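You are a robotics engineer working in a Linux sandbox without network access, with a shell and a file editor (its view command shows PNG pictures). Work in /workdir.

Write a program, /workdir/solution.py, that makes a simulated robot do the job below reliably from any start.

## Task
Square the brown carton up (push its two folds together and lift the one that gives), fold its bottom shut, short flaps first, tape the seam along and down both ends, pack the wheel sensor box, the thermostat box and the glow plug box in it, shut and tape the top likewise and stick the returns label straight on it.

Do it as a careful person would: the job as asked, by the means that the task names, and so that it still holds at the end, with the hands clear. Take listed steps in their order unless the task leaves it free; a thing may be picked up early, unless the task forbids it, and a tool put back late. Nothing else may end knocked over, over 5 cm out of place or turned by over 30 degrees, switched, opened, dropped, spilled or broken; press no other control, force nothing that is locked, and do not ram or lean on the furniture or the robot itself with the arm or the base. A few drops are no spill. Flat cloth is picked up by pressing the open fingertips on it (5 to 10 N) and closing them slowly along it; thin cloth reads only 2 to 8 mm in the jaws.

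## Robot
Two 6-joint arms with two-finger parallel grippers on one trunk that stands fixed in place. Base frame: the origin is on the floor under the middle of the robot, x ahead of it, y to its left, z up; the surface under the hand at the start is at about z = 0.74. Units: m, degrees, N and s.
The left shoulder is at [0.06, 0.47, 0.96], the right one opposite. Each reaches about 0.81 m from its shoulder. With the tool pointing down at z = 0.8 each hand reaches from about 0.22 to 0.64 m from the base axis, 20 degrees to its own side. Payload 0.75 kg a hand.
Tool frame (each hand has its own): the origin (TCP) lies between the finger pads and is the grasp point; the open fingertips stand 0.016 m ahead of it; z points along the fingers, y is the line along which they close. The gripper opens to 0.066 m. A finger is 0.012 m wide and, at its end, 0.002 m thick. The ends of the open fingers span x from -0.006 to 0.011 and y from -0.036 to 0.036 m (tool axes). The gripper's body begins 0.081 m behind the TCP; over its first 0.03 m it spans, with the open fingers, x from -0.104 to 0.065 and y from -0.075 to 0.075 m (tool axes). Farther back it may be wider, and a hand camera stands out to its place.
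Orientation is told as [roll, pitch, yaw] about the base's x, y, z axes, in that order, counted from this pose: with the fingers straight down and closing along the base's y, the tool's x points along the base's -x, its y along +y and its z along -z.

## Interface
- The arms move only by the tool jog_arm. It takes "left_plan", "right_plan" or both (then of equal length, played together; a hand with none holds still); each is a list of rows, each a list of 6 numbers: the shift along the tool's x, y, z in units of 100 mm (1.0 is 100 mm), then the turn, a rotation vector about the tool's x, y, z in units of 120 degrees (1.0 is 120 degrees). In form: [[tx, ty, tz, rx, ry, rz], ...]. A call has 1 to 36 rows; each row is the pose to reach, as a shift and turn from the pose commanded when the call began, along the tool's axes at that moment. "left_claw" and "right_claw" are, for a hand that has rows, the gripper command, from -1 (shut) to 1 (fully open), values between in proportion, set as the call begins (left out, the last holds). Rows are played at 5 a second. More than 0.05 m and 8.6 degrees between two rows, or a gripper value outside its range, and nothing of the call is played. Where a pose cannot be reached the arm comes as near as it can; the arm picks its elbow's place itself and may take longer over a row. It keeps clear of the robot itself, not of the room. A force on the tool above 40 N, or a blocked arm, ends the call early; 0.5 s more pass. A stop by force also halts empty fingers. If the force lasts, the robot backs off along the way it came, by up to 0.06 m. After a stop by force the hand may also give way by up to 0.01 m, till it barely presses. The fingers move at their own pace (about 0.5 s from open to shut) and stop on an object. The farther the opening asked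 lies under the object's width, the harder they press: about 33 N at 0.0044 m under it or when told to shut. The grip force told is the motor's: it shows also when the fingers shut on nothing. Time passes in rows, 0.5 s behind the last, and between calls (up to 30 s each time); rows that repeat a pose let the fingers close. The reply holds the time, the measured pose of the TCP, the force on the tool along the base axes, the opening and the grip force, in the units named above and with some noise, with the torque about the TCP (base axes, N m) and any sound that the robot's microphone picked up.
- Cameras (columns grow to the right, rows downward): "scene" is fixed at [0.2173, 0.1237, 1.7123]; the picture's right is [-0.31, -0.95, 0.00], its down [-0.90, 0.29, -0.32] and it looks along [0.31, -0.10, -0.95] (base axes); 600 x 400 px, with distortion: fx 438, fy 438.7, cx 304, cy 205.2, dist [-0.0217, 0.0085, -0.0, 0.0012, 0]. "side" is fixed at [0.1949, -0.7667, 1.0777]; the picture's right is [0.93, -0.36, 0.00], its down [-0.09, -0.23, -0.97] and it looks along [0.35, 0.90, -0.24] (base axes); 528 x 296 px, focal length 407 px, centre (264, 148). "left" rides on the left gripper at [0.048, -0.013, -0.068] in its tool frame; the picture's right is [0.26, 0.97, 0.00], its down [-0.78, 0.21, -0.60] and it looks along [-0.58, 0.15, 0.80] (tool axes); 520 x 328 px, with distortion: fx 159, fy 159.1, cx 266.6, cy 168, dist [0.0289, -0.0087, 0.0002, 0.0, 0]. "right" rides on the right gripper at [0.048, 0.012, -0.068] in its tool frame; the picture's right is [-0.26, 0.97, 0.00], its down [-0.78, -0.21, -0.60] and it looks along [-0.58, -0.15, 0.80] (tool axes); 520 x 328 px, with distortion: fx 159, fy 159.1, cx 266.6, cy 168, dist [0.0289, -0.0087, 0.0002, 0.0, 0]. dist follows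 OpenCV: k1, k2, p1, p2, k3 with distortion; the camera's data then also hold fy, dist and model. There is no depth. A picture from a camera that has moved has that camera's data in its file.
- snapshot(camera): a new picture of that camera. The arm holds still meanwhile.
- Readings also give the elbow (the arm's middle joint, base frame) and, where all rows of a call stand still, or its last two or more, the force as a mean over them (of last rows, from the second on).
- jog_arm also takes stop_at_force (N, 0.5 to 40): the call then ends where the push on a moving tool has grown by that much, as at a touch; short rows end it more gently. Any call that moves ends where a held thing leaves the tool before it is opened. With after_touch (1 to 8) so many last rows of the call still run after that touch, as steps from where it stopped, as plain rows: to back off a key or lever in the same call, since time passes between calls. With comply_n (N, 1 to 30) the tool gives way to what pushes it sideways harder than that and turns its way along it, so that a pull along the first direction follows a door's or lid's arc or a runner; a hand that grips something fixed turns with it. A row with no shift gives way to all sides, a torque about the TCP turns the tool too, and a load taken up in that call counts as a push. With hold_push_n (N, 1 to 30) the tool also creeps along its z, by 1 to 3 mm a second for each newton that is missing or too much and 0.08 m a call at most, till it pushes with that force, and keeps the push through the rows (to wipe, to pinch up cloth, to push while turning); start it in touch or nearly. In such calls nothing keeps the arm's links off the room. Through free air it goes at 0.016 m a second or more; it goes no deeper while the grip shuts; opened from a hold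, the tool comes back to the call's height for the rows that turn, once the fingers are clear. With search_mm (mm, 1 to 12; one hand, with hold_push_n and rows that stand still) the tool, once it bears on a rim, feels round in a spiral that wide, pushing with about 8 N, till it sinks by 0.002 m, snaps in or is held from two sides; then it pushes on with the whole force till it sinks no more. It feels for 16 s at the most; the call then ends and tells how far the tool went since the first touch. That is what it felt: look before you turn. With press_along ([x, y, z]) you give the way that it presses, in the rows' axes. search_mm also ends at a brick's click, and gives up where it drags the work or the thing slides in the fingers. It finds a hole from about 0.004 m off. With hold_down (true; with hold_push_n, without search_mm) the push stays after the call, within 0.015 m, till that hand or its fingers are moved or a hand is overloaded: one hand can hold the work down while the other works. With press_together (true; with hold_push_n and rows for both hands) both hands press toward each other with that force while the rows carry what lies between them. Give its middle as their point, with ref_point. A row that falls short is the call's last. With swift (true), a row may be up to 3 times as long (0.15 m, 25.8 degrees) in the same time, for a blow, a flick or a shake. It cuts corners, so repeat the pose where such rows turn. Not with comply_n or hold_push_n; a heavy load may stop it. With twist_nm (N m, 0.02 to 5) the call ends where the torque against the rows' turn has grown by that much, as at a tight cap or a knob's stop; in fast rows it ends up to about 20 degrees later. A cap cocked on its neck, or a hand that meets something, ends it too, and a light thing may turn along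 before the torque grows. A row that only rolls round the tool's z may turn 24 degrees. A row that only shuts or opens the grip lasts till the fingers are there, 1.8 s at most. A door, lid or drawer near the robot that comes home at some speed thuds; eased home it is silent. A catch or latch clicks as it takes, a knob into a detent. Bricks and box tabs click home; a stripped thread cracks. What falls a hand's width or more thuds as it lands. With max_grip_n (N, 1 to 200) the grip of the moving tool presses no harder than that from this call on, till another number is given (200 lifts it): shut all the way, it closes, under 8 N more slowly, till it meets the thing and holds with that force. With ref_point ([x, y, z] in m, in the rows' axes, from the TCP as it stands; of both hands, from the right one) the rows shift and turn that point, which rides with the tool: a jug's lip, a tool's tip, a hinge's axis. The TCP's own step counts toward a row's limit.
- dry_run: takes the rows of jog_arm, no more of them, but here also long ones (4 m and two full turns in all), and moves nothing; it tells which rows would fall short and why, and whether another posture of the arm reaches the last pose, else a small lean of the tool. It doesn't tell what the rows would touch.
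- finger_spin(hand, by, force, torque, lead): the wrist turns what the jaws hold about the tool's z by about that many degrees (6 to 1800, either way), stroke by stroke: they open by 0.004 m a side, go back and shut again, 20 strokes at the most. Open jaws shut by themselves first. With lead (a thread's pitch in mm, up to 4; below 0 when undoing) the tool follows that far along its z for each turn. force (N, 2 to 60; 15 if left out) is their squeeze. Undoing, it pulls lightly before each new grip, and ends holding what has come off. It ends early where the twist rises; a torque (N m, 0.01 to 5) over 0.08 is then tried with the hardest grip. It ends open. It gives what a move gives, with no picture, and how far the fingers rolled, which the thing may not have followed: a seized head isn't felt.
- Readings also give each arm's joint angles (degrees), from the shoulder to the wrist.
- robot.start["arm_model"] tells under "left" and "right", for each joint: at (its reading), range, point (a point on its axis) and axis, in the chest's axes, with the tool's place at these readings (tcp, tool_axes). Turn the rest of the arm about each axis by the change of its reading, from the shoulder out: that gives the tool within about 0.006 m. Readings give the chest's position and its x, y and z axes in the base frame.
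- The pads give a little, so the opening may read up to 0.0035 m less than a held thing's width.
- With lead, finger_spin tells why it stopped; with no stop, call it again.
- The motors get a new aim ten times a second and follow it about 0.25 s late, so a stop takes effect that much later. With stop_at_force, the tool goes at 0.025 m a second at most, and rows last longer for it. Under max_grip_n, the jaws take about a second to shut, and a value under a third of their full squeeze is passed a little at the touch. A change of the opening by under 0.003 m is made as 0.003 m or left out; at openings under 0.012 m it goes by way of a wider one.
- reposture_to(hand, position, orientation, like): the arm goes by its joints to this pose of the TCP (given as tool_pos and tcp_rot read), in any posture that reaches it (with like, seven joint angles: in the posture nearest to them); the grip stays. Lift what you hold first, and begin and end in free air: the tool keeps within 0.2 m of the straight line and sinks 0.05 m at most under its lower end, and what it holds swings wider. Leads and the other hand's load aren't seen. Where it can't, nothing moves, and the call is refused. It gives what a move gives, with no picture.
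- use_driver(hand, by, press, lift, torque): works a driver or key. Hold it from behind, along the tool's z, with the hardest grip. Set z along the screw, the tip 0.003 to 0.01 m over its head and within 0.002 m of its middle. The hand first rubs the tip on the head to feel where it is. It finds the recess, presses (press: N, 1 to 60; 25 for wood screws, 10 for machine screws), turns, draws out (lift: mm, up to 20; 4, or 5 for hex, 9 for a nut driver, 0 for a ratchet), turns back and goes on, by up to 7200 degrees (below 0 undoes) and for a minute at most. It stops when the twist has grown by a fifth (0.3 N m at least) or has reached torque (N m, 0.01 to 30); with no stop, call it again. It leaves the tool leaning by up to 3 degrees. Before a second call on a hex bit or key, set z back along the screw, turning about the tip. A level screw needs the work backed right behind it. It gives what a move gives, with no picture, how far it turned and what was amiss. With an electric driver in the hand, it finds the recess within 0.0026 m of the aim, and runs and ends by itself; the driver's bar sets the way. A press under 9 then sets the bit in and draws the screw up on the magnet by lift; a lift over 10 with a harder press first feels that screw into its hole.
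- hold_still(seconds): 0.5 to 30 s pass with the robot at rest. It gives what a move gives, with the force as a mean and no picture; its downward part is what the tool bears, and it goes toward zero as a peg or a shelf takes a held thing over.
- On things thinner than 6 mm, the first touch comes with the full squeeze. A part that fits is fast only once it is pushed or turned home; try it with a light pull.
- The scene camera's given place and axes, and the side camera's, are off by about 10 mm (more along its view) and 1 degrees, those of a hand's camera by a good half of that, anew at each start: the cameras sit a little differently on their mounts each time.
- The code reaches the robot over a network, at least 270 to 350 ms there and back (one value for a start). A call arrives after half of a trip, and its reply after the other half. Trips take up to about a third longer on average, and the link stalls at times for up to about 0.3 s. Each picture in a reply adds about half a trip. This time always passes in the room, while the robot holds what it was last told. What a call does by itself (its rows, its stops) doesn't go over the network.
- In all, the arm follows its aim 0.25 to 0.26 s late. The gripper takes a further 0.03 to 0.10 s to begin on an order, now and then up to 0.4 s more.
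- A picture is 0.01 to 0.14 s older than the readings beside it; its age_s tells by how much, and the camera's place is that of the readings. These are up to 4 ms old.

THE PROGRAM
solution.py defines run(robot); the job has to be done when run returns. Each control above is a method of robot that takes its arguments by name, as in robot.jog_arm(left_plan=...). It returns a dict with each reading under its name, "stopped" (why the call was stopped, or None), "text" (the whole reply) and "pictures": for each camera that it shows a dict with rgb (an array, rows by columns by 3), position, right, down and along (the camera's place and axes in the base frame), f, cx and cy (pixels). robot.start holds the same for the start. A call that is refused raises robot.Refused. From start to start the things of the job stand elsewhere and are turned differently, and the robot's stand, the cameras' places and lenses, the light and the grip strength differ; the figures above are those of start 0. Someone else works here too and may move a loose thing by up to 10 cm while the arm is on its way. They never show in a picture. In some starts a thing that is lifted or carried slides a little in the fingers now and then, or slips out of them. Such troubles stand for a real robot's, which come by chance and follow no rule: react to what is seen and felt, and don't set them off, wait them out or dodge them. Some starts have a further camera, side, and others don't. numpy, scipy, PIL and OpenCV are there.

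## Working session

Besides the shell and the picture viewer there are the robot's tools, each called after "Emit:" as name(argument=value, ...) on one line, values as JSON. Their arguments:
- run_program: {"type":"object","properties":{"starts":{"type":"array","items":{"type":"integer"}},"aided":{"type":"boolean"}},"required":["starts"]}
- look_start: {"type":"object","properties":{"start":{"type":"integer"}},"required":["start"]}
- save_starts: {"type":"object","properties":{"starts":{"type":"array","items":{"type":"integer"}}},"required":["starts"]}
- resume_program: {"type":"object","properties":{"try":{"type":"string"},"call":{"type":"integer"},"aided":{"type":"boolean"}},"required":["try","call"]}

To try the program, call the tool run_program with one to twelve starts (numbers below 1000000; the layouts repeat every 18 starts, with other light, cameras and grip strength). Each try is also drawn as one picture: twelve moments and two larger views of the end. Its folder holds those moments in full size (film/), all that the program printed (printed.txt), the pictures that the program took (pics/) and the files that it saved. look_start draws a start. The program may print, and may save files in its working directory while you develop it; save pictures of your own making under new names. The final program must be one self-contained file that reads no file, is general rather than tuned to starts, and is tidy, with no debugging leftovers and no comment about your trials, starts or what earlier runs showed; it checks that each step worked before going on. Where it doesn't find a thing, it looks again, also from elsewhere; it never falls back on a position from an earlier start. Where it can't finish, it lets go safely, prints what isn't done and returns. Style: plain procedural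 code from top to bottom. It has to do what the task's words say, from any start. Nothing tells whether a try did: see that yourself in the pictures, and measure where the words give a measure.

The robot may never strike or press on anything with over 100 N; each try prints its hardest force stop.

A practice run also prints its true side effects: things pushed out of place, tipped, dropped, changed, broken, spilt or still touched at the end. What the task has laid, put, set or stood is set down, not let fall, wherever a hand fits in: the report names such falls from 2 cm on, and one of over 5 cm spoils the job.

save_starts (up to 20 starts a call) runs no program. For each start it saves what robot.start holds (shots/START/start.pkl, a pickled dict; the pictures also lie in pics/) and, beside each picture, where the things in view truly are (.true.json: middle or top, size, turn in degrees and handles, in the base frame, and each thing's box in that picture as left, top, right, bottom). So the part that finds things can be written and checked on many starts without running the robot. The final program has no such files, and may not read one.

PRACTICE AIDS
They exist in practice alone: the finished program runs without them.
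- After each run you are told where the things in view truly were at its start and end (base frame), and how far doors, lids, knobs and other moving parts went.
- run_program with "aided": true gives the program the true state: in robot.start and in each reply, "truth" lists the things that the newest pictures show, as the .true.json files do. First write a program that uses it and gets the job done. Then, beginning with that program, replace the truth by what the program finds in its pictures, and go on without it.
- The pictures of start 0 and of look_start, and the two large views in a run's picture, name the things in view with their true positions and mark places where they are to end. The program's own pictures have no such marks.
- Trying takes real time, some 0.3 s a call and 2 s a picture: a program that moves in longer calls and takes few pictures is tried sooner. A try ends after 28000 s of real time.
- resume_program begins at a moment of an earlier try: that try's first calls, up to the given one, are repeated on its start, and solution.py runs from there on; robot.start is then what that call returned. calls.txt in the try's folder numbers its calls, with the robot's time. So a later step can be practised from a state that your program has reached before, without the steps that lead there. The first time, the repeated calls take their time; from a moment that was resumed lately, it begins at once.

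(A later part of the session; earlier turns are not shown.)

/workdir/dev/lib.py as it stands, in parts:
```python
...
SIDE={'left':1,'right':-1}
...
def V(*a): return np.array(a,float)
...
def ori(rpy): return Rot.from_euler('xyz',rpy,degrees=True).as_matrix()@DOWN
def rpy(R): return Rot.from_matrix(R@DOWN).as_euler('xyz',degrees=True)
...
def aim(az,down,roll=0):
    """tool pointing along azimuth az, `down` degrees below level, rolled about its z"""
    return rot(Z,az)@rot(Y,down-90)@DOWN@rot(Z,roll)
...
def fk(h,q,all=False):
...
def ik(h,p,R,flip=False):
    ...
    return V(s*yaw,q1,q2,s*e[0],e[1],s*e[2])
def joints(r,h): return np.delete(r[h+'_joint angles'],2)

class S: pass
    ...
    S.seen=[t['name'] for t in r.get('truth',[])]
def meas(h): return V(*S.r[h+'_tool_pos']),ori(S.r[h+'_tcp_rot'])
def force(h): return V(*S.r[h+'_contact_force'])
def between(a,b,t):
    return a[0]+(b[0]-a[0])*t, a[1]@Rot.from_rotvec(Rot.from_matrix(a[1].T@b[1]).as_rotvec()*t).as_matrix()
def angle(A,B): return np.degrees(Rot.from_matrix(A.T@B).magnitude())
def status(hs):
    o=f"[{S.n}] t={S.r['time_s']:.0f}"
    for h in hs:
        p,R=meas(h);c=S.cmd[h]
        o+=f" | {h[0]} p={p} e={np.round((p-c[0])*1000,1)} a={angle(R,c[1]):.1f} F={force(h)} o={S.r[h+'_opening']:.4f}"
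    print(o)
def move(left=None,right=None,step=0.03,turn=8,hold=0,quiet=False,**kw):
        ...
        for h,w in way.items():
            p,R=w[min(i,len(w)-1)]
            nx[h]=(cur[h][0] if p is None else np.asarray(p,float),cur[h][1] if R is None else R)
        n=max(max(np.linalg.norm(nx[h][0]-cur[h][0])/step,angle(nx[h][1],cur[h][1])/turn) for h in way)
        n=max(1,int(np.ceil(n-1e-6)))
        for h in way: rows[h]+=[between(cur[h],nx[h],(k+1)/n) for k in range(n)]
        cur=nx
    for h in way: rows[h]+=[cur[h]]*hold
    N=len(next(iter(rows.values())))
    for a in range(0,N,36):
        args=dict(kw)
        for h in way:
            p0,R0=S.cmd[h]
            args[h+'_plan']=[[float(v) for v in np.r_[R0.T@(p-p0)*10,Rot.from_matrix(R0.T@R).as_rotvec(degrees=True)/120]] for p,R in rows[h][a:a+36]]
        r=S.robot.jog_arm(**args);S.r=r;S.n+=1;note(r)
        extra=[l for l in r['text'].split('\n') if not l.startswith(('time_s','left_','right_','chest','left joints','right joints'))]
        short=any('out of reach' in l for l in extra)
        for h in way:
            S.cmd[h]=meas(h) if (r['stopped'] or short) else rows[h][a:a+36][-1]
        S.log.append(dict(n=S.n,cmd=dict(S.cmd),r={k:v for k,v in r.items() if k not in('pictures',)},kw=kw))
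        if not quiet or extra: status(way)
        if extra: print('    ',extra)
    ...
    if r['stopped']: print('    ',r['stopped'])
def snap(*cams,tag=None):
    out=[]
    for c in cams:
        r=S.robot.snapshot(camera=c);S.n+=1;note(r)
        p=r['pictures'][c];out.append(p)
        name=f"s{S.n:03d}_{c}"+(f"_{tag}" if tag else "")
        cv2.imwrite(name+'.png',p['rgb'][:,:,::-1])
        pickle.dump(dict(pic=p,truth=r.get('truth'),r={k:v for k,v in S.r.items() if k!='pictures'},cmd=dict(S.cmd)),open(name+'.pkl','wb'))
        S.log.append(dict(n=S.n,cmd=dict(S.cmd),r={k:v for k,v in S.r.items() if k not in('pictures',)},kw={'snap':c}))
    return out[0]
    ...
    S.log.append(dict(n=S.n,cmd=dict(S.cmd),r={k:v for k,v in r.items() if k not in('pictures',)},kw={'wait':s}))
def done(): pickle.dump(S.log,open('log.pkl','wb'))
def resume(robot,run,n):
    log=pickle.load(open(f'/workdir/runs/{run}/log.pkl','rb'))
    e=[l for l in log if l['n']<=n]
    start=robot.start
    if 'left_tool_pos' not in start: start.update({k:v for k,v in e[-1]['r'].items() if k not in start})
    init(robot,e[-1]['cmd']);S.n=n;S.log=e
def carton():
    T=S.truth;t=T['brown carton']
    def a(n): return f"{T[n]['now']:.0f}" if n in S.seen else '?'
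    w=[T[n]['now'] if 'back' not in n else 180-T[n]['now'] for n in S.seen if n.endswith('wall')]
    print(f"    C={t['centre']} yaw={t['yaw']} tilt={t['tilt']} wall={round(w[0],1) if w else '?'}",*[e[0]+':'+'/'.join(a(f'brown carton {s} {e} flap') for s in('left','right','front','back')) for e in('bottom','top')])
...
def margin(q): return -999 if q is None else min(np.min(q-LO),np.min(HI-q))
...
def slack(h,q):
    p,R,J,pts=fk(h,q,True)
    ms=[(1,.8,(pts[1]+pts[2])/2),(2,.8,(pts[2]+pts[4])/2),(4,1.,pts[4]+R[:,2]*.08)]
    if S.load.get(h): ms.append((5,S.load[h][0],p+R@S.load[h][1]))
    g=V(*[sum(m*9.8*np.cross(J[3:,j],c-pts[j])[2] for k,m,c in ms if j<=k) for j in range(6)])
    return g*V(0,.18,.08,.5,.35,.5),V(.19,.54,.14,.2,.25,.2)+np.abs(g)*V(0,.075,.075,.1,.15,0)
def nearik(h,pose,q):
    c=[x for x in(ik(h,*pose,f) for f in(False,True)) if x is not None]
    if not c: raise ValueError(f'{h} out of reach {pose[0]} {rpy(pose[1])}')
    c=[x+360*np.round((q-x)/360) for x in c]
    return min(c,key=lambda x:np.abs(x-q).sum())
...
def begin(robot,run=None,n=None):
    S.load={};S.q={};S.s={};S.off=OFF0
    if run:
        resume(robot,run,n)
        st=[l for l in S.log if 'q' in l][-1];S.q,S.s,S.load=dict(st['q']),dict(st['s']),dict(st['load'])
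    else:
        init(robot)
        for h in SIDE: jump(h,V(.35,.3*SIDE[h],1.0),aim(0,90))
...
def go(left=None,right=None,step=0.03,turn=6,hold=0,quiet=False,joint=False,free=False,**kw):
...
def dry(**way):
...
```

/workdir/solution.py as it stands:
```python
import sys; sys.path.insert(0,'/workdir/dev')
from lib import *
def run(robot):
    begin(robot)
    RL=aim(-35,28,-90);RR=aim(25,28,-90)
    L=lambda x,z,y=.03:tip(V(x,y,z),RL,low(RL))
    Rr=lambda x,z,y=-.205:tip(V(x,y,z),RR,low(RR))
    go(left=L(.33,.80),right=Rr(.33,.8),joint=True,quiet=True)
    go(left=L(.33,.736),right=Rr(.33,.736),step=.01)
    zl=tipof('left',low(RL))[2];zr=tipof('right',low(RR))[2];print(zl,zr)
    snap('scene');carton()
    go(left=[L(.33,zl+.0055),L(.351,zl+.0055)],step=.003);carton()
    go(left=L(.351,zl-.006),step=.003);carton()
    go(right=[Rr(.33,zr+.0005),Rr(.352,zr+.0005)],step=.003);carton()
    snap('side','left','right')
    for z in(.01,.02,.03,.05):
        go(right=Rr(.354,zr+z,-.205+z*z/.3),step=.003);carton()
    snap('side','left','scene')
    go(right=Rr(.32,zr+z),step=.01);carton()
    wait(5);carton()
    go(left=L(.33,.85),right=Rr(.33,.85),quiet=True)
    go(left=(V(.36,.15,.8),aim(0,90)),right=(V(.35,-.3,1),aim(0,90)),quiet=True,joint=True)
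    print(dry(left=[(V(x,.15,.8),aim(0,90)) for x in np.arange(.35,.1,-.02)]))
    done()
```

Emit:
run_program(starts=[0], aided=true)

```text
start 0: the program crashed; ended at 4 s after 3 calls; force stops 0; side effects: none; picture: runs/015_start0/film.png
truly, at the start (base frame, m): brown carton middle [0.48, 0.065, 0.742], turned -90.0 degrees; wheel sensor box middle [0.374, 0.247, 0.758], turned -176.0 degrees; brown carton inside top [0.435, 0.065, 0.828], turned -90.0 degrees; thermostat box middle [0.511, 0.342, 0.76], turned -53.0 degrees; glow plug box middle [0.623, 0.282, 0.754], turned 59.0 degrees; returns label middle [0.405, -0.33, 0.815], turned -90.0 degrees; brown carton back bottom flap middle [0.386, -0.105, 0.752], turned to 0.0 degrees (shut 90.0, open 0.0); brown carton right bottom flap middle [0.39, -0.14, 0.745], turned to -0.0 degrees (shut 90.0, open 0.0); brown carton front bottom flap middle [0.386, 0.065, 0.742], turned to 0.0 degrees (shut 90.0, open 0.0); brown carton back wall middle [0.48, -0.105, 0.752], turned to 178.0 degrees (shut 90.0, open 0.0); brown carton left bottom flap middle [0.39, 0.1, 0.749], turned to 0.0 degrees (shut 90.0, open 0.0); brown carton left wall middle [0.48, 0.1, 0.749], turned to 2.0 degrees (shut 90.0, open 0.0); brown carton back top flap middle [0.574, -0.105, 0.752], turned to 0.0 degrees (shut 90.0, open 0.0); brown carton right top flap middle [0.57, -0.14, 0.745], turned to -0.0 degrees (shut 90.0, open 0.0); brown carton front top flap middle [0.574, 0.065, 0.742], turned to 0.0 degrees (shut 90.0, open 0.0); brown carton left top flap middle [0.57, 0.1, 0.749], turned to 0.0 degrees (shut 90.0, open 0.0)
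truly, at the end (base frame, m): brown carton middle [0.48, 0.065, 0.742], turned -90.0 degrees; wheel sensor box middle [0.374, 0.247, 0.758], turned -176.0 degrees; brown carton inside top [0.435, 0.065, 0.828], turned -90.0 degrees; thermostat box middle [0.511, 0.342, 0.76], turned -53.0 degrees; glow plug box middle [0.623, 0.282, 0.754], turned 59.0 degrees; returns label middle [0.405, -0.33, 0.815], turned -90.0 degrees; label feeder middle [0.431, -0.33, 0.777], turned -90.0 degrees; brown carton right bottom flap middle [0.39, -0.14, 0.745], turned to -0.0 degrees (shut 90.0, open 0.0); brown carton back bottom flap middle [0.386, -0.105, 0.752], turned to 0.0 degrees (shut 90.0, open 0.0); brown carton left bottom flap middle [0.39, 0.1, 0.749], turned to 0.0 degrees (shut 90.0, open 0.0); brown carton back wall middle [0.48, -0.105, 0.752], turned to 178.0 degrees (shut 90.0, open 0.0); brown carton left wall middle [0.48, 0.1, 0.749], turned to 2.0 degrees (shut 90.0, open 0.0); brown carton front bottom flap middle [0.386, 0.065, 0.742], turned to 0.0 degrees (shut 90.0, open 0.0); brown carton right top flap middle [0.57, -0.14, 0.745], turned to -0.0 degrees (shut 90.0, open 0.0); red tape gun middle [0.626, -0.404, 0.769], turned -98.0 degrees; brown carton back top flap middle [0.574, -0.105, 0.752], turned to 0.0 degrees (shut 90.0, open 0.0)
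truly, parts that move: brown carton back bottom flap turns from 90 (shut) to 0 (open) degrees: 0 at the start, 0 to 0 on the way, 0 at the end; brown carton right bottom flap turns from 90 (shut) to 0 (open) degrees: -0 at the start, -0 to -0 on the way, -0 at the end; brown carton front bottom flap turns from 90 (shut) to 0 (open) degrees: 0 at the start, 0 to 0 on the way, 0 at the end; brown carton back wall turns from 90 (shut) to 0 (open) degrees: 178 at the start, 178 to 178 on the way, 178 at the end; brown carton left bottom flap turns from 90 (shut) to 0 (open) degrees: 0 at the start, 0 to 0 on the way, 0 at the end; brown carton left wall turns from 90 (shut) to 0 (open) degrees: 2 at the start, 2 to 2 on the way, 2 at the end; brown carton back top flap turns from 90 (shut) to 0 (open) degrees: 0 at the start, 0 to 0 on the way, 0 at the end; brown carton right top flap turns from 90 (shut) to 0 (open) degrees: -0 at the start, -0 to -0 on the way, -0 at the end
[1] t=1 | l p=[0.3519 0.3008 0.9906] e=[ 1.9  0.8 -9.4] a=1.5 F=[ 5.8 -2.8  1.2] o=0.0661
[2] t=4 | r p=[ 0.3507 -0.299   0.9894] e=[  0.7   1.  -10.6] a=2.1 F=[6.6 4.8 1.3] o=0.0661
Traceback (most recent call last):
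  File "solution.py", line 8, in run
    go(left=L(.33,.80),right=Rr(.33,.8),joint=True,quiet=True)
    ~~^^^^^^^^^^^^^^^^^^^^^^^^^^^^^^^^^^^^^^^^^^^^^^^^^^^^^^^^
  File "/workdir/dev/lib.py", line 259, in go
    r=S.robot.jog_arm(**args);S.r=r;S.n+=1;note(r)
Refused: row 1 steps farther than a row can; nothing moved
```

```bash
cd /workdir; python3 - <<'E'
s=open('dev/lib.py').read()
s=s.replace("""    N=len(next(iter(rows.values())))
    for a in range(0,N,36):
        args=dict(kw)
        for h in way:
            p0,R0=S.cmd[h]
            args[h+'_plan']=[[float(v) for v in np.r_[R0.T@(p-p0)*10,Rot.from_matrix(R0.T@R).as_rotvec(degrees=True)/120]] for _,_,(p,R)""","""    fine={h:[(S.q[h],S.s[h],S.cmd[h])] for h in way}
    for i in range(len(next(iter(rows.values())))):
        n=int(max(max(np.linalg.norm(rows[h][i][2][0]-fine[h][-1][2][0])/.049,angle(rows[h][i][2][1],fine[h][-1][2][1])/8.5) for h in way))+1
        for h in way: fine[h]+=[(*rows[h][i][:2],between(fine[h][-1][2],rows[h][i][2],(k+1)/n)) for k in range(n)]
    rows={h:fine[h][1:] for h in way}
    N=len(next(iter(rows.values())))
    for a in range(0,N,36):
        args=dict(kw)
        for h in way:
            p0,R0=S.cmd[h]
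            args[h+'_plan']=[[float(v) for v in np.r_[R0.T@(p-p0)*10,Rot.from_matrix(R0.T@R).as_rotvec(degrees=True)/120]] for _,_,(p,R)""")
s=s.replace("def carton():\n","def carton():\n    if hasattr(S.robot,'mock'): return\n")
s=s.replace("def snap(*cams,tag=None):\n","def snap(*cams,tag=None):\n    if hasattr(S.robot,'mock'): S.n+=len(cams);return\n")
s=s.replace("def done(): pickle","def done():\n    if not hasattr(S.robot,'mock'): pickle")
s=s.replace("    start=robot.start\n","    start=robot.start\n    if hasattr(robot,'mock'): robot.at(e[-1])\n")
open('dev/lib.py','w').write(s)
E
cat > dev/mock.py <<'E'
"""kinematic stand-in for the robot: finds refused rows, reach and joint-limit trouble"""
import sys,runpy; sys.path.insert(0,'/workdir/dev')
from lib import *
class Mock:
    mock=True
    class Refused(Exception): pass
    def __init__(s):
        s.cmd={h:(V(.35,.3*SIDE[h],1),aim(0,90)) for h in SIDE};s.q={h:ik(h,*s.cmd[h]) for h in SIDE};s.o={h:.066 for h in SIDE};s.t=0;s.start=s.reply()
    def at(s,e):
        s.cmd=dict(e['cmd']);s.q={h:joints(e['r'],h) for h in SIDE};s.start.update(s.reply())
    def reply(s):
        r=dict(time_s=s.t,stopped=None,text='time_s')
        for h in SIDE:
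            p,R=fk(h,s.q[h]);r.update({h+'_tool_pos':p,h+'_tcp_rot':rpy(R),h+'_contact_force':V(0,0,0),h+'_opening':s.o[h],h+'_joint angles':np.insert(s.q[h],2,0)})
        return r
    def follow(s,h,c):
        q=nearik(h,c,s.q[h]);b,w=slack(h,q)
        if margin(q)<0: print('MOCK joint limit',h,q.round())
        if np.abs(q-s.q[h]).max()>35: print('MOCK jump',h,s.q[h].round(),q.round())
        s.q[h]=np.clip(s.q[h],q-b-w,q-b+w)
    def jog_arm(s,**k):
        for h in SIDE:
            if h+'_plan' not in k: continue
            if h+'_claw' in k: s.o[h]=(k[h+'_claw']+1)*.033
            p0,R0=s.cmd[h]
            for r in k[h+'_plan']:
                c=(p0+R0@V(*r[:3])/10,R0@Rot.from_rotvec(V(*r[3:])*120,degrees=True).as_matrix())
                if np.linalg.norm(c[0]-s.cmd[h][0])>.05 or angle(c[1],s.cmd[h][1])>8.6: raise s.Refused('long row')
                s.cmd[h]=c;s.follow(h,c);s.t+=.2
        return s.reply()
    def reposture_to(s,hand,position,orientation,like):
        s.cmd[hand]=(V(*position),ori(orientation));s.q[hand]=np.delete(like,2);s.follow(hand,s.cmd[hand]);return s.reply()
    def hold_still(s,seconds): return s.reply()
    def dry_run(s,**k): return s.reply()
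runpy.run_path(sys.argv[1] if len(sys.argv)>1 else '/workdir/solution.py')['run'](Mock())
E
python3 dev/mock.py | grep -v '^\['
```

```text
0.7359141266512105 0.7359687795537233
time_s
```

Emit:
run_program(starts=[0], aided=true)

```text
start 0: the program ran to its end; ended at 57 s after 18 calls; force stops 0; side effects: none; picture: runs/016_start0/film.png
truly, at the start (base frame, m): brown carton middle [0.48, 0.065, 0.742], turned -90.0 degrees; wheel sensor box middle [0.374, 0.247, 0.758], turned -176.0 degrees; brown carton inside top [0.435, 0.065, 0.828], turned -90.0 degrees; thermostat box middle [0.511, 0.342, 0.76], turned -53.0 degrees; glow plug box middle [0.623, 0.282, 0.754], turned 59.0 degrees; returns label middle [0.405, -0.33, 0.815], turned -90.0 degrees; brown carton back bottom flap middle [0.386, -0.105, 0.752], turned to 0.0 degrees (shut 90.0, open 0.0); brown carton right bottom flap middle [0.39, -0.14, 0.745], turned to -0.0 degrees (shut 90.0, open 0.0); brown carton front bottom flap middle [0.386, 0.065, 0.742], turned to 0.0 degrees (shut 90.0, open 0.0); brown carton back wall middle [0.48, -0.105, 0.752], turned to 178.0 degrees (shut 90.0, open 0.0); brown carton left bottom flap middle [0.39, 0.1, 0.749], turned to 0.0 degrees (shut 90.0, open 0.0); brown carton left wall middle [0.48, 0.1, 0.749], turned to 2.0 degrees (shut 90.0, open 0.0); brown carton back top flap middle [0.574, -0.105, 0.752], turned to 0.0 degrees (shut 90.0, open 0.0); brown carton right top flap middle [0.57, -0.14, 0.745], turned to -0.0 degrees (shut 90.0, open 0.0); brown carton front top flap middle [0.574, 0.065, 0.742], turned to 0.0 degrees (shut 90.0, open 0.0); brown carton left top flap middle [0.57, 0.1, 0.749], turned to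 0.0 degrees (shut 90.0, open 0.0)
truly, at the end (base frame, m): brown carton middle [0.49, 0.071, 0.742], turned -89.0 degrees; wheel sensor box middle [0.374, 0.247, 0.758], turned -176.0 degrees; brown carton inside top [0.445, 0.071, 0.829], turned -89.0 degrees; thermostat box middle [0.511, 0.342, 0.76], turned -53.0 degrees; glow plug box middle [0.623, 0.282, 0.754], turned 59.0 degrees; returns label middle [0.405, -0.33, 0.815], turned -90.0 degrees; brown carton left bottom flap middle [0.4, 0.105, 0.749], turned to 0.0 degrees (shut 90.0, open 0.0); brown carton front bottom flap middle [0.396, 0.07, 0.742], turned to -0.0 degrees (shut 90.0, open 0.0); brown carton left wall middle [0.49, 0.107, 0.749], turned to 2.0 degrees (shut 90.0, open 0.0); brown carton left top flap middle [0.579, 0.108, 0.749], turned to 0.0 degrees (shut 90.0, open 0.0); label feeder middle [0.431, -0.33, 0.777], turned -90.0 degrees; brown carton front top flap middle [0.584, 0.073, 0.742], turned to 0.0 degrees (shut 90.0, open 0.0); brown carton back bottom flap middle [0.399, -0.1, 0.752], turned to 0.0 degrees (shut 90.0, open 0.0); brown carton back wall middle [0.493, -0.098, 0.752], turned to 178.0 degrees (shut 90.0, open 0.0); brown carton right bottom flap middle [0.403, -0.135, 0.745], turned to -0.0 degrees (shut 90.0, open 0.0); brown carton back top flap middle [0.586, -0.097, 0.752], turned to 0.0 degrees (shut 90.0, open 0.0)
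truly, parts that move: brown carton back bottom flap turns from 90 (shut) to 0 (open) degrees: 0 at the start, 0 to 0 on the way, 0 at the end; brown carton right bottom flap turns from 90 (shut) to 0 (open) degrees: -0 at the start, -0 to -0 on the way, -0 at the end; brown carton front bottom flap turns from 90 (shut) to 0 (open) degrees: 0 at the start, 0 to 0 on the way, -0 at the end; brown carton back wall turns from 90 (shut) to 0 (open) degrees: 178 at the start, 178 to 178 on the way, 178 at the end; brown carton left bottom flap turns from 90 (shut) to 0 (open) degrees: 0 at the start, 0 to 0 on the way, 0 at the end; brown carton left wall turns from 90 (shut) to 0 (open) degrees: 2 at the start, 2 to 2 on the way, 2 at the end; brown carton back top flap turns from 90 (shut) to 0 (open) degrees: 0 at the start, 0 to 0 on the way, 0 at the end; brown carton right top flap turns from 90 (shut) to 0 (open) degrees: -0 at the start, -0 to -0 on the way, -0 at the end
[1] t=1 | l p=[0.3521 0.3009 0.99  ] e=[  2.1   0.9 -10. ] a=1.5 F=[ 5.8 -2.8  1.1] o=0.0661
[2] t=4 | r p=[ 0.3505 -0.2991  0.9894] e=[  0.5   0.9 -10.6] a=2.1 F=[6.8 4.1 1.5] o=0.0661
[5] l p=[0.33 0.027 0.777] e=[0 0 0] a=0.0 F=[-5 9 6] o=65.5 r p=[0.33 -0.203 0.786] e=[0 0 0] a=0.0 F=[-2 -2 2] o=66.1
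     ["right hand out of reach, approached as far as the arm can: row 7 (row 7: the arm would meet the robot's body; short by 0.011 m and 0.0 degrees)"]
0.7383365517230908 0.7475811413862394
[7] l p=[0.354 0.025 0.785] e=[1.3 -3.3 2.9] a=0.7 F=[-2 -1 -0] o=66.1
[8] l p=[0.357 0.024 0.78 ] e=[3.9 -4.4 9.1] a=1.7 F=[-0 2 5] o=65.5
[9] r p=[0.354 -0.203 0.787] e=[0.2 1.3 0.7] a=0.6 F=[-1 -0 -1] o=66.1
[13] r p=[0.358 -0.202 0.798] e=[2.2 1.2 2.3] a=1.3 F=[-1 -1 -1] o=66.1
[14] r p=[0.358 -0.202 0.809] e=[1.4 1.1 2.7] a=1.0 F=[-1 -0 -2] o=66.1
[15] r p=[0.357 -0.2 0.818] e=[1.3 0.7 2.2] a=1.0 F=[-0 -1 -2] o=66.1
[16] r p=[0.356 -0.196 0.838] e=[0.3 0 2 ] a=0.8 F=[0 0 -0] o=66.1
[20] r p=[0.324 -0.205 0.838] e=[1.9 -0.6 2.4] a=1.3 F=[0 -0 0] o=66.1
left hand would fall short: row 9, 10, 11, 12, 13 (row 9: the arm would meet the robot's body; short by 0.006 m and 0.0 degrees; no clear posture reaches the last pose from here)
```

```bash
cd /workdir; sed -i "s/hasattr(S.robot,'mock')/(S.robot.mock is True)/; s/hasattr(robot,'mock')/(robot.mock is True)/" dev/lib.py; cp solution.py dev/e_pin.py; cat > solution.py <<'E'
import sys; sys.path.insert(0,'/workdir/dev')
from lib import *
def run(robot):
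    begin(robot)
    go(left=(V(.38,.2,.9),aim(0,90)),right=(V(.35,-.5,1),aim(0,90)),quiet=True,joint=True)
    rng=np.random.default_rng(0);out=[]
    while len(out)<260:
        R=aim(rng.uniform(-110,30),rng.uniform(0,100),rng.uniform(-180,180));y=rng.uniform(-.05,.4);z=rng.uniform(.7,.95)
        xs=np.arange(.44,.09,-.01)
        qs=[ik('left',V(x,y,z),R) for x in xs]
        ok=[margin(q)>3 and q[4]>10 for q in qs]
        if sum(ok)<10: continue
        i=ok.index(True);j=i+(ok[i:]+[False]).index(False)
        if j-i<10 or (V(xs[j-1],y,z)-R[:,2]*.2)[0]>.2: continue
        ps=[(V(x,y,z),R) for x in xs[i:j]]
        q0=S.q['left'];ps=[fk('left',q0+(qs[i]-q0)*t) for t in(.33,.66)]+ps[:34]
        out.append((ps,dry(left=ps)))
    pickle.dump(out,open('dry.pkl','wb'))
    go(right=(V(.38,-.05,.95),aim(0,90)),quiet=True,joint=True)
    out=[]
    while len(out)<100:
        R=aim(rng.uniform(-110,0),rng.uniform(20,100),rng.uniform(-180,180));x=rng.uniform(.25,.5);z=rng.uniform(.85,1.05)
        ys=np.arange(.25,-.09,-.01)
        qs=[ik('left',V(x,y,z),R) for y in ys]
        if not all(margin(q)>3 and q[4]>10 for q in qs): continue
        ps=[fk('left',q0+(qs[0]-q0)*t) for t in(.33,.66)]+[(V(x,y,z),R) for y in ys][:34]
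        out.append((ps,dry(left=ps)))
    pickle.dump((S.cmd['right'],meas('right'),out),open('dry2.pkl','wb'))
E
```

```text
(no output)
```

Emit:
run_program(starts=[0], aided=true)

```text
start 0: the program ran to its end; ended at 169 s after 364 calls; force stops 0; side effects: none; picture: runs/017_start0/film.png
truly, at the start (base frame, m): brown carton middle [0.48, 0.065, 0.742], turned -90.0 degrees; wheel sensor box middle [0.374, 0.247, 0.758], turned -176.0 degrees; brown carton inside top [0.435, 0.065, 0.828], turned -90.0 degrees; thermostat box middle [0.511, 0.342, 0.76], turned -53.0 degrees; glow plug box middle [0.623, 0.282, 0.754], turned 59.0 degrees; returns label middle [0.405, -0.33, 0.815], turned -90.0 degrees; brown carton back bottom flap middle [0.386, -0.105, 0.752], turned to 0.0 degrees (shut 90.0, open 0.0); brown carton right bottom flap middle [0.39, -0.14, 0.745], turned to -0.0 degrees (shut 90.0, open 0.0); brown carton front bottom flap middle [0.386, 0.065, 0.742], turned to 0.0 degrees (shut 90.0, open 0.0); brown carton back wall middle [0.48, -0.105, 0.752], turned to 178.0 degrees (shut 90.0, open 0.0); brown carton left bottom flap middle [0.39, 0.1, 0.749], turned to 0.0 degrees (shut 90.0, open 0.0); brown carton left wall middle [0.48, 0.1, 0.749], turned to 2.0 degrees (shut 90.0, open 0.0); brown carton back top flap middle [0.574, -0.105, 0.752], turned to 0.0 degrees (shut 90.0, open 0.0); brown carton right top flap middle [0.57, -0.14, 0.745], turned to -0.0 degrees (shut 90.0, open 0.0); brown carton front top flap middle [0.574, 0.065, 0.742], turned to 0.0 degrees (shut 90.0, open 0.0); brown carton left top flap middle [0.57, 0.1, 0.749], turned to 0.0 degrees (shut 90.0, open 0.0)
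truly, at the end (base frame, m): brown carton middle [0.48, 0.065, 0.742], turned -90.0 degrees; wheel sensor box middle [0.374, 0.247, 0.758], turned -176.0 degrees; brown carton inside top [0.435, 0.065, 0.828], turned -90.0 degrees; thermostat box middle [0.511, 0.342, 0.76], turned -53.0 degrees; glow plug box middle [0.623, 0.282, 0.754], turned 59.0 degrees; returns label middle [0.405, -0.33, 0.815], turned -90.0 degrees; brown carton left bottom flap middle [0.39, 0.1, 0.749], turned to 0.0 degrees (shut 90.0, open 0.0); brown carton back bottom flap middle [0.386, -0.105, 0.752], turned to 0.0 degrees (shut 90.0, open 0.0); brown carton left wall middle [0.48, 0.1, 0.749], turned to 2.0 degrees (shut 90.0, open 0.0); brown carton front bottom flap middle [0.386, 0.065, 0.742], turned to 0.0 degrees (shut 90.0, open 0.0); brown carton right bottom flap middle [0.39, -0.14, 0.745], turned to -0.0 degrees (shut 90.0, open 0.0); brown carton back wall middle [0.48, -0.105, 0.752], turned to 178.0 degrees (shut 90.0, open 0.0); brown carton left top flap middle [0.57, 0.1, 0.749], turned to 0.0 degrees (shut 90.0, open 0.0); brown carton back top flap middle [0.574, -0.105, 0.752], turned to 0.0 degrees (shut 90.0, open 0.0); brown carton front top flap middle [0.574, 0.065, 0.742], turned to 0.0 degrees (shut 90.0, open 0.0); brown carton right top flap middle [0.57, -0.14, 0.745], turned to -0.0 degrees (shut 90.0, open 0.0)
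truly, parts that move: brown carton back bottom flap turns from 90 (shut) to 0 (open) degrees: 0 at the start, 0 to 0 on the way, 0 at the end; brown carton right bottom flap turns from 90 (shut) to 0 (open) degrees: -0 at the start, -0 to -0 on the way, -0 at the end; brown carton front bottom flap turns from 90 (shut) to 0 (open) degrees: 0 at the start, 0 to 0 on the way, 0 at the end; brown carton back wall turns from 90 (shut) to 0 (open) degrees: 178 at the start, 178 to 178 on the way, 178 at the end; brown carton left bottom flap turns from 90 (shut) to 0 (open) degrees: 0 at the start, 0 to 0 on the way, 0 at the end; brown carton left wall turns from 90 (shut) to 0 (open) degrees: 2 at the start, 2 to 2 on the way, 2 at the end; brown carton back top flap turns from 90 (shut) to 0 (open) degrees: 0 at the start, 0 to 0 on the way, 0 at the end; brown carton right top flap turns from 90 (shut) to 0 (open) degrees: -0 at the start, -0 to -0 on the way, -0 at the end
[1] t=1 | l p=[0.3521 0.3009 0.99  ] e=[  2.1   0.9 -10. ] a=1.5 F=[ 5.8 -2.8  1.1] o=0.0661
[2] t=4 | r p=[ 0.3505 -0.2991  0.9894] e=[  0.5   0.9 -10.6] a=2.1 F=[6.8 4.1 1.5] o=0.0661
```

```bash
cd /workdir; cat > dev/t_dry.py <<'E'
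import sys,re; sys.path.insert(0,'/workdir/dev')
from lib import *
from scipy.optimize import least_squares
D=pickle.load(open('runs/017_start0/dry.pkl','rb'))
from collections import Counter
print(Counter(re.sub(r'[\d., ]+',' ',t)[:90] for _,t in D))
hit=[];free=[]
for ps,t in D:
    m=re.search(r"\(row (\d+): the arm would meet the robot's body; short by ([\d.]+) m",t)
    if m and int(m[1])>3:
        p,R=ps[int(m[1])-1];hit.append((p+X*float(m[2]),R));free+=ps[2:int(m[1])-1]
    elif 'short' not in t: free+=ps[2:]
print(len(hit),len(free))
# carve: tool-frame points that were ever inside the trunk at a free pose are empty
for X0,Z0 in((.125,.88),):
    g=np.stack(np.meshgrid(np.arange(-.15,.151,.01),np.arange(-.1,.101,.01),np.arange(-.30,.03,.01),indexing='ij'),-1)
    occ=np.ones(g.shape[:3],bool)
    for p,R in free+hit:
        w=g@R.T+p;occ&=~((w[...,0]<X0)&(w[...,2]<Z0))
    for k in range(occ.shape[2]):
        print(f'{g[0,0,k,2]:6.2f}',''.join('#' if v else '.' for v in occ[:,:,k].any(1)),''.join('#' if v else '.' for v in occ[:,:,k].any(0)))
o=[]
for p,R in hit:
    w=p-.2*R[:,2];o.append((w[2],w[0],w[1]))
o=np.array(sorted(o))
for z in np.arange(.7,1.1,.02):
    s=o[(o[:,0]>z)&(o[:,0]<=z+.02)]
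    if len(s): print(round(z,2),np.sort(s[:,1])[:6])
E
python3 dev/t_dry.py
```

```text
Counter({"left hand would fall short: row (row : the arm would meet the robot's body; short by m and": 122, 'every row is in reach': 72, 'left hand would fall short: row (row : joint at its end ( is at the shoulder); short by m ': 59, "left hand would fall short: row (row : the arm can't take that pose from this posture; sho": 7})
122 4557
 -0.30 ............................... .....................
 -0.29 ............................... .....................
 -0.28 ............................... .....................
 -0.27 .............#.####............ .............##......
 -0.26 ..........#########............ ...........#####.....
 -0.25 .........###########........... ...........######....
 -0.24 ........############........... ..........#######....
 -0.23 ........############........... .........#########...
 -0.22 ........############........... .........#########...
 -0.21 .........###########........... .........##########..
 -0.20 .........###########........... .........##########..
 -0.19 ....###############............ .........###########.
 -0.18 .....###############........... ........############.
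 -0.17 .....###############........... ......###############
 -0.16 .....###############........... ......###############
 -0.15 .....###############........... ......###############
 -0.14 ......###############.......... .....################
 -0.13 ......###############.......... .....################
 -0.12 ......###############.......... .....################
 -0.11 .......#############........... ......###############
 -0.10 ........############........... ......###############
 -0.09 .........##########............ ......###############
 -0.08 ..........#########............ ......###############
 -0.07 ...........#######............. ......###############
 -0.06 ...........#######............. .......##############
 -0.05 ...........########............ ......###############
 -0.04 ..........########............. .......##############
 -0.03 ..........#######.............. .......############..
 -0.02 .............##.#.............. ..........####.......
 -0.01 ............................... .....................
  0.00 ............................... .....................
  0.01 ............................... .....................
  0.02 ............................... .....................
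0.74 [0.2284]
0.78 [0.1979 0.2052 0.2128 0.2139]
0.8 [0.2447]
0.82 [0.2006 0.2014 0.205  0.2081 0.2344 0.2758]
0.84 [0.1907 0.195  0.1972 0.2047 0.2261 0.2479]
0.86 [0.1664 0.1678 0.1751 0.1852 0.2453]
0.88 [0.0682 0.1035 0.1125 0.1559 0.1811 0.1824]
0.9 [0.1544 0.1743 0.2216 0.2229 0.2473 0.2497]
0.92 [0.1318 0.143  0.1704 0.1951 0.2022 0.2162]
0.94 [0.0226 0.1182 0.1374 0.1531 0.1798 0.1894]
0.96 [0.0142 0.1622 0.1817 0.2068 0.2117 0.2156]
0.98 [0.0365 0.0952 0.1543 0.1674 0.1811 0.1959]
1.0 [0.0848 0.1027 0.1567 0.2045 0.2153 0.234 ]
1.02 [0.1406 0.143  0.1567 0.1597 0.2008 0.2228]
1.04 [0.1126 0.1425 0.1869 0.1911 0.1998 0.2034]
1.06 [0.1103 0.1353]
1.08 [0.1187 0.1823]
```

```bash
cd /workdir; cat >> dev/t_dry.py <<'E'
print('----')
P={'mount':V(-.085,0,-.12),'cam':V(.048,-.013,-.075),'ry+':V(0,.055,-.09),'ry-':V(0,-.055,-.09),'wrist':V(0,0,-.2),'t+':V(0,.02,0),'t-':V(0,-.02,0)}
rows=[]
for p,R in hit:
    W={k:p+R@v for k,v in P.items()};q=ik('left',p,R)
    W={k:w for k,w in W.items() if w[2]<.93} or W
    k=min(W,key=lambda k:W[k][0]);rows.append((k,W[k].round(3),q.round()))
for r in sorted(rows,key=lambda r:(r[0],r[1][0]))[::2]: print(r[0],*r[1],*r[2].astype(int))
E
python3 dev/t_dry.py | sed -n '/----/,$p'
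```

```text
----
cam 0.103 0.3 0.865 108 4 163 -75 67 169
cam 0.117 0.316 0.903 49 -21 165 53 13 -18
cam 0.133 0.28 0.901 38 -1 158 99 44 -88
cam 0.141 0.235 0.917 60 -2 140 0 41 62
cam 0.146 0.312 0.926 68 -27 159 -34 50 141
cam 0.148 0.237 0.917 57 -4 141 2 39 66
cam 0.16 0.453 0.911 -27 -35 169 59 58 -119
cam 0.163 0.13 0.851 65 25 115 1 43 60
cam 0.18 0.083 0.905 65 20 110 4 52 93
cam 0.193 0.415 0.806 -6 28 151 65 32 -67
cam 0.194 0.335 0.787 12 37 150 103 38 -72
cam 0.195 0.003 0.819 70 37 103 -21 20 116
cam 0.196 0.007 0.819 73 37 99 -53 20 96
mount 0.052 0.255 0.901 84 0 146 -43 49 -62
mount 0.118 0.194 0.914 63 15 129 0 36 -119
mount 0.121 0.272 0.882 57 3 153 -59 18 -48
mount 0.145 0.204 0.907 56 11 136 -6 31 -93
mount 0.169 0.169 0.893 58 13 135 -24 29 -54
mount 0.176 0.445 0.927 20 -8 153 29 35 129
mount 0.183 0.437 0.898 -7 -22 171 117 54 39
mount 0.194 0.281 0.855 69 12 150 -83 77 -9
mount 0.203 0.294 0.852 35 23 136 1 21 -135
mount 0.205 0.223 0.83 47 23 144 -150 27 51
mount 0.208 0.124 0.79 50 47 118 148 63 82
mount 0.21 0.466 0.836 -6 16 153 93 39 58
mount 0.211 0.23 0.821 42 29 133 122 53 64
ry+ 0.176 0.102 0.873 67 25 110 -12 36 163
ry+ 0.177 0.203 0.872 45 21 140 114 62 -14
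ry+ 0.185 0.011 0.86 65 36 105 97 13 71
ry+ 0.189 0.188 0.879 58 17 125 17 25 107
ry+ 0.195 -0.03 0.873 71 55 55 -1 74 135
ry+ 0.201 0.011 0.82 67 47 82 0 50 164
ry+ 0.203 0.382 0.841 29 4 165 168 29 -84
ry+ 0.203 0.036 0.827 63 43 92 28 33 117
ry+ 0.204 0.418 0.799 -25 50 150 96 76 -18
ry+ 0.204 0.214 0.819 59 29 123 3 25 97
ry- 0.091 0.283 0.895 110 5 170 -90 67 154
ry- 0.144 0.32 0.913 52 -16 157 -28 28 0
ry- 0.166 0.409 0.912 -17 14 160 72 69 -157
ry- 0.18 0.1 0.895 65 26 105 2 45 -37
ry- 0.183 0.378 0.9 11 -8 160 32 24 -66
ry- 0.194 0.014 0.857 70 45 77 -9 58 -36
ry- 0.2 0.057 0.816 68 42 93 -17 48 -10
ry- 0.2 0.21 0.831 62 18 145 -134 35 106
t+ 0.179 0.317 0.926 13 -37 157 38 58 164
t- 0.127 0.346 0.894 26 -49 164 22 57 -20
t- 0.193 0.152 0.851 62 10 120 7 44 -50
wrist 0.068 0.042 0.897 89 43 100 -91 87 120
wrist 0.113 -0.05 0.883 84 58 70 -91 89 -1
wrist 0.154 0.187 0.904 72 30 131 -127 45 129
wrist 0.166 0.38 0.871 40 39 159 -167 98 151
wrist 0.174 0.102 0.911 73 37 111 -60 41 71
wrist 0.181 0.048 0.889 74 46 97 -60 49 136
wrist 0.185 -0.024 0.865 76 59 73 -80 64 -9
wrist 0.191 -0.004 0.855 75 57 79 -111 71 38
wrist 0.195 0.442 0.929 12 17 164 136 59 1
wrist 0.197 0.49 0.85 -8 46 157 139 74 -143
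wrist 0.201 0.242 0.822 58 47 131 -133 60 82
wrist 0.205 0.362 0.843 37 44 150 164 83 -37
wrist 0.205 0.032 0.826 72 58 86 -89 82 -40
wrist 0.214 0.199 0.787 60 55 119 -99 74 141
```

```bash
cd /workdir; python3 - <<'E'
s=open('dev/t_dry.py').read().split('# carve')[0]
s+='''
def prep(L):
    o=[]
    for p,R in L:
        q=ik('left',p,R)
        if q is None or p[1]>.24: continue
        pts=fk('left',q,True)[3];o.append((p,R,pts[4],pts[2]))
    return [np.array(a) for a in zip(*o)]
H=prep(hit);F=prep(free)
names=['mount','cam','ry+','ry-','wrist','t+','t-','neck']
C0=np.array([[-.08,0,-.13,.04],[.048,-.013,-.075,.025],[0,.055,-.09,.03],[0,-.055,-.09,.03],[0,0,-.2,.04],[0,.03,0,.015],[0,-.03,0,.015],[0,0,-.15,.04]])
def dist(z,D):
    p,R,w,e=D;C=z[3:].reshape(-1,4)
    W=p[:,None]+np.einsum('nij,kj->nki',R,C[:,:3]);r=C[:,3]
    A=np.stack([w+(e-w)*t for t in(.15,.3,.45,.6)],1);W=np.concatenate([W,A],1);r=np.r_[r,[z[2]]*4]
    dx=W[...,0]-z[0];dz=W[...,2]-z[1]
    return np.hypot(np.maximum(dx,0),np.maximum(dz,0))+np.minimum(np.maximum(dx,dz),0)-r
best=None
for X0 in(.15,.17,.18):
  for Z0 in(.82,.85,.88):
    z0=np.r_[X0,Z0,.03,C0.ravel()]
    r=least_squares(lambda z:np.r_[dist(z,H).min(1)/.002,np.minimum(dist(z,F).min(1),0)/.002,(z-z0)[2:]/.02],z0,loss='soft_l1')
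    if best is None or r.cost<best.cost: best=r
z=best.x;print(best.cost,z[:3]);d=dist(z,H)
for i,(n,c) in enumerate(zip(names,z[3:].reshape(-1,4))): print(n,c,(d.argmin(1)==i).sum())
print(np.sort(d.min(1)*1000).round(),np.sort(dist(z,F).min(1))[:20]*1000)
'''
open('dev/t_dry.py','w').write(s)
E
python3 dev/t_dry.py | tail -n +2
```

```text
122 4557
80.15758484567223 [0.1685 0.8279 0.037 ]
mount [-0.085   0.0032 -0.1099  0.04  ] 10
cam [ 0.0475 -0.0117 -0.0782  0.0264] 9
ry+ [ 0.0011  0.049  -0.0779  0.0373] 12
ry- [-0.0019 -0.0474 -0.0801  0.0416] 13
wrist [-0.0035  0.0025 -0.1924  0.0404] 7
t+ [-0.0021  0.0306 -0.0115  0.032 ] 6
t- [ 0.0032 -0.0352  0.0051  0.0198] 7
neck [ 0.003  -0.0053 -0.1479  0.0478] 5
[-26.  -5.  -4.  -4.  -3.  -2.  -2.  -2.  -1.  -1.  -1.  -1.  -1.  -1.  -1.  -0.  -0.  -0.  -0.  -0.  -0.  -0.  -0.  -0.  -0.  -0.  -0.   0.   0.   0.   0.   0.   0.   0.   0.   0.   0.   0.   0.
   0.   1.   1.   1.   1.   1.   1.   1.   1.   1.   1.   1.   2.   2.   2.   2.   2.   2.   3.   3.   3.   3.   3.   3.   3.   5.   7.   8.   9.   9.  10.  12.  13.] [-19.9394  -9.9394  -3.68    -3.0306  -2.8043  -2.2158  -2.0809  -2.0258  -2.0248  -1.983   -1.6491  -1.481   -1.3797  -1.0124  -0.8283  -0.8003  -0.6246  -0.6173  -0.48    -0.3212]
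```

```bash
cd /workdir
cat >> dev/lib.py <<'E'
BALLS=np.array([[-.085,0,-.11,.04],[.048,0,-.078,.03],[0,.048,-.079,.04],[0,-.048,-.079,.04],[0,0,-.148,.048],[0,0,-.195,.04]])
def trunkgap(h,p,R):
    W=p+BALLS[:,:3]@R.T;return (np.hypot(np.maximum(W[:,0]-.168,0),np.maximum(W[:,2]-.828,0))-BALLS[:,3]).min()
E
sed -i "s/        if margin(q)<0: print('MOCK joint limit',h,q.round())/&\n        if trunkgap(h,*c)<.003: print('MOCK trunk',h,c[0],trunkgap(h,*c))/" dev/mock.py
sed 's/RR=aim(25,28,-90)/RR=aim(25,28,90)/; /dry(/d; /V(.36,.15/d' dev/e_pin.py > solution.py; python3 dev/mock.py | grep -v '^\['
```

```text
MOCK trunk right [ 0.3297 -0.2102  0.7736] -0.0007562723923734208
0.7359141266512105 0.7359687795537228
MOCK trunk right [ 0.3313 -0.2072  0.7818] 0.0029689281727660333
```

Emit:
run_program(starts=[0], aided=true)

```text
start 0: the program ran to its end; ended at 47 s after 22 calls; force stops 0; side effects: none; picture: runs/018_start0/film.png
truly, at the start (base frame, m): brown carton middle [0.48, 0.065, 0.742], turned -90.0 degrees; wheel sensor box middle [0.374, 0.247, 0.758], turned -176.0 degrees; brown carton inside top [0.435, 0.065, 0.828], turned -90.0 degrees; thermostat box middle [0.511, 0.342, 0.76], turned -53.0 degrees; glow plug box middle [0.623, 0.282, 0.754], turned 59.0 degrees; returns label middle [0.405, -0.33, 0.815], turned -90.0 degrees; brown carton back bottom flap middle [0.386, -0.105, 0.752], turned to 0.0 degrees (shut 90.0, open 0.0); brown carton right bottom flap middle [0.39, -0.14, 0.745], turned to -0.0 degrees (shut 90.0, open 0.0); brown carton front bottom flap middle [0.386, 0.065, 0.742], turned to 0.0 degrees (shut 90.0, open 0.0); brown carton back wall middle [0.48, -0.105, 0.752], turned to 178.0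 degrees (shut 90.0, open 0.0); brown carton left bottom flap middle [0.39, 0.1, 0.749], turned to 0.0 degrees (shut 90.0, open 0.0); brown carton left wall middle [0.48, 0.1, 0.749], turned to 2.0 degrees (shut 90.0, open 0.0); brown carton back top flap middle [0.574, -0.105, 0.752], turned to 0.0 degrees (shut 90.0, open 0.0); brown carton right top flap middle [0.57, -0.14, 0.745], turned to -0.0 degrees (shut 90.0, open 0.0); brown carton front top flap middle [0.574, 0.065, 0.742], turned to 0.0 degrees (shut 90.0, open 0.0); brown carton left top flap middle [0.57, 0.1, 0.749], turned to 0.0 degrees (shut 90.0, open 0.0)
truly, at the end (base frame, m): brown carton middle [0.489, 0.07, 0.742], turned -90.0 degrees; wheel sensor box middle [0.374, 0.247, 0.758], turned -176.0 degrees; brown carton inside top [0.445, 0.07, 0.829], turned -90.0 degrees; thermostat box middle [0.511, 0.342, 0.76], turned -53.0 degrees; glow plug box middle [0.623, 0.282, 0.754], turned 59.0 degrees; returns label middle [0.405, -0.33, 0.815], turned -90.0 degrees; brown carton front bottom flap middle [0.395, 0.069, 0.742], turned to -0.0 degrees (shut 90.0, open 0.0); brown carton right bottom flap middle [0.4, -0.136, 0.745], turned to -0.0 degrees (shut 90.0, open 0.0); brown carton left bottom flap middle [0.399, 0.105, 0.749], turned to 0.0 degrees (shut 90.0, open 0.0); brown carton back bottom flap middle [0.396, -0.1, 0.752], turned to 0.0 degrees (shut 90.0, open 0.0); label feeder middle [0.431, -0.33, 0.777], turned -90.0 degrees; brown carton left wall middle [0.489, 0.105, 0.749], turned to 2.0 degrees (shut 90.0, open 0.0); brown carton back wall middle [0.49, -0.1, 0.752], turned to 178.0 degrees (shut 90.0, open 0.0); brown carton left top flap middle [0.579, 0.105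, 0.749], turned to 0.0 degrees (shut 90.0, open 0.0); brown carton front top flap middle [0.583, 0.07, 0.742], turned to 0.0 degrees (shut 90.0, open 0.0); brown carton right top flap middle [0.58, -0.135, 0.745], turned to -0.0 degrees (shut 90.0, open 0.0)
truly, parts that move: brown carton back bottom flap turns from 90 (shut) to 0 (open) degrees: 0 at the start, 0 to 0 on the way, 0 at the end; brown carton right bottom flap turns from 90 (shut) to 0 (open) degrees: -0 at the start, -0 to -0 on the way, -0 at the end; brown carton front bottom flap turns from 90 (shut) to 0 (open) degrees: 0 at the start, 0 to 0 on the way, -0 at the end; brown carton back wall turns from 90 (shut) to 0 (open) degrees: 178 at the start, 178 to 178 on the way, 178 at the end; brown carton left bottom flap turns from 90 (shut) to 0 (open) degrees: 0 at the start, 0 to 0 on the way, 0 at the end; brown carton left wall turns from 90 (shut) to 0 (open) degrees: 2 at the start, 2 to 2 on the way, 2 at the end; brown carton back top flap turns from 90 (shut) to 0 (open) degrees: 0 at the start, 0 to 0 on the way, 0 at the end; brown carton right top flap turns from 90 (shut) to 0 (open) degrees: -0 at the start, -0 to -0 on the way, -0 at the end
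[1] t=1 | l p=[0.3521 0.3009 0.99  ] e=[  2.1   0.9 -10. ] a=1.5 F=[ 5.8 -2.8  1.1] o=0.0661
[2] t=4 | r p=[ 0.3503 -0.2987  0.9893] e=[  0.3   1.3 -10.7] a=2.1 F=[6.8 4.1 1.6] o=0.0661
[5] l p=[0.33 0.028 0.777] e=[0 0 0] a=0.0 F=[-7 10 8] o=65.5 r p=[0.331 -0.204 0.786] e=[0 0 0] a=0.0 F=[-1 -3 2] o=66.1
     ["right hand out of reach, approached as far as the arm can: row 7 (row 7: the arm would meet the robot's body; short by 0.011 m and 0.0 degrees)"]
0.7383360825317818 0.7474670384508668
    C=[0.48, 0.065, 0.742] yaw=-90.0 tilt=0 wall=2.0 b:0/-0/0/0 t:0/-0/0/?
[7] l p=[0.354 0.025 0.785] e=[1.3 -4 2.7] a=0.5 F=[-1 -1 -0] o=66.1
    C=[0.49, 0.065, 0.742] yaw=-93.0 tilt=0 wall=2.0 b:0/-0/0/0 t:0/-0/0/?
[8] l p=[0.356 0.024 0.78 ] e=[3.5 -4.8 9 ] a=1.8 F=[-1 2 5] o=65.5
    C=[0.491, 0.063, 0.742] yaw=-93.0 tilt=0 wall=2.0 b:0/-0/-0/0 t:0/-0/0/?
[9] r p=[0.354 -0.202 0.787] e=[-0.6 1.7 0.7] a=0.6 F=[-2 -1 0] o=66.1
    C=[0.49, 0.068, 0.742] yaw=-90.0 tilt=0 wall=2.0 b:0/-0/-0/0 t:0/-0/0/?
[13] r p=[0.358 -0.201 0.799] e=[1.5 2.5 2.7] a=1.1 F=[-2 0 -2] o=66.1
    C=[0.49, 0.069, 0.742] yaw=-90.0 tilt=0 wall=2.0 b:0/-0/-0/0 t:0/-0/0/?
[14] r p=[0.357 -0.201 0.808] e=[1.2 2.1 2.5] a=1.2 F=[-0 -1 -1] o=66.1
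    C=[0.49, 0.069, 0.742] yaw=-90.0 tilt=0 wall=2.0 b:0/-0/-0/0 t:0/-0/0/?
[15] r p=[0.357 -0.199 0.818] e=[0.8 2.3 1.7] a=1.1 F=[-1 -0 -2] o=66.1
    C=[0.49, 0.069, 0.742] yaw=-90.0 tilt=0 wall=2.0 b:0/-0/-0/0 t:0/-0/0/?
[16] r p=[0.357 -0.194 0.838] e=[0.5 1.4 1.8] a=1.1 F=[1 0 -2] o=66.1
    C=[0.49, 0.069, 0.742] yaw=-90.0 tilt=0 wall=2.0 b:0/-0/-0/0 t:0/-0/0/?
[20] r p=[0.324 -0.203 0.838] e=[2 0.7 2.6] a=1.3 F=[1 -1 -1] o=66.1
    C=[0.49, 0.069, 0.742] yaw=-90.0 tilt=0 wall=2.0 b:0/-0/-0/0 t:0/?/0/0
    C=[0.49, 0.069, 0.742] yaw=-90.0 tilt=0 wall=2.0 b:0/-0/-0/0 t:0/?/0/0
```

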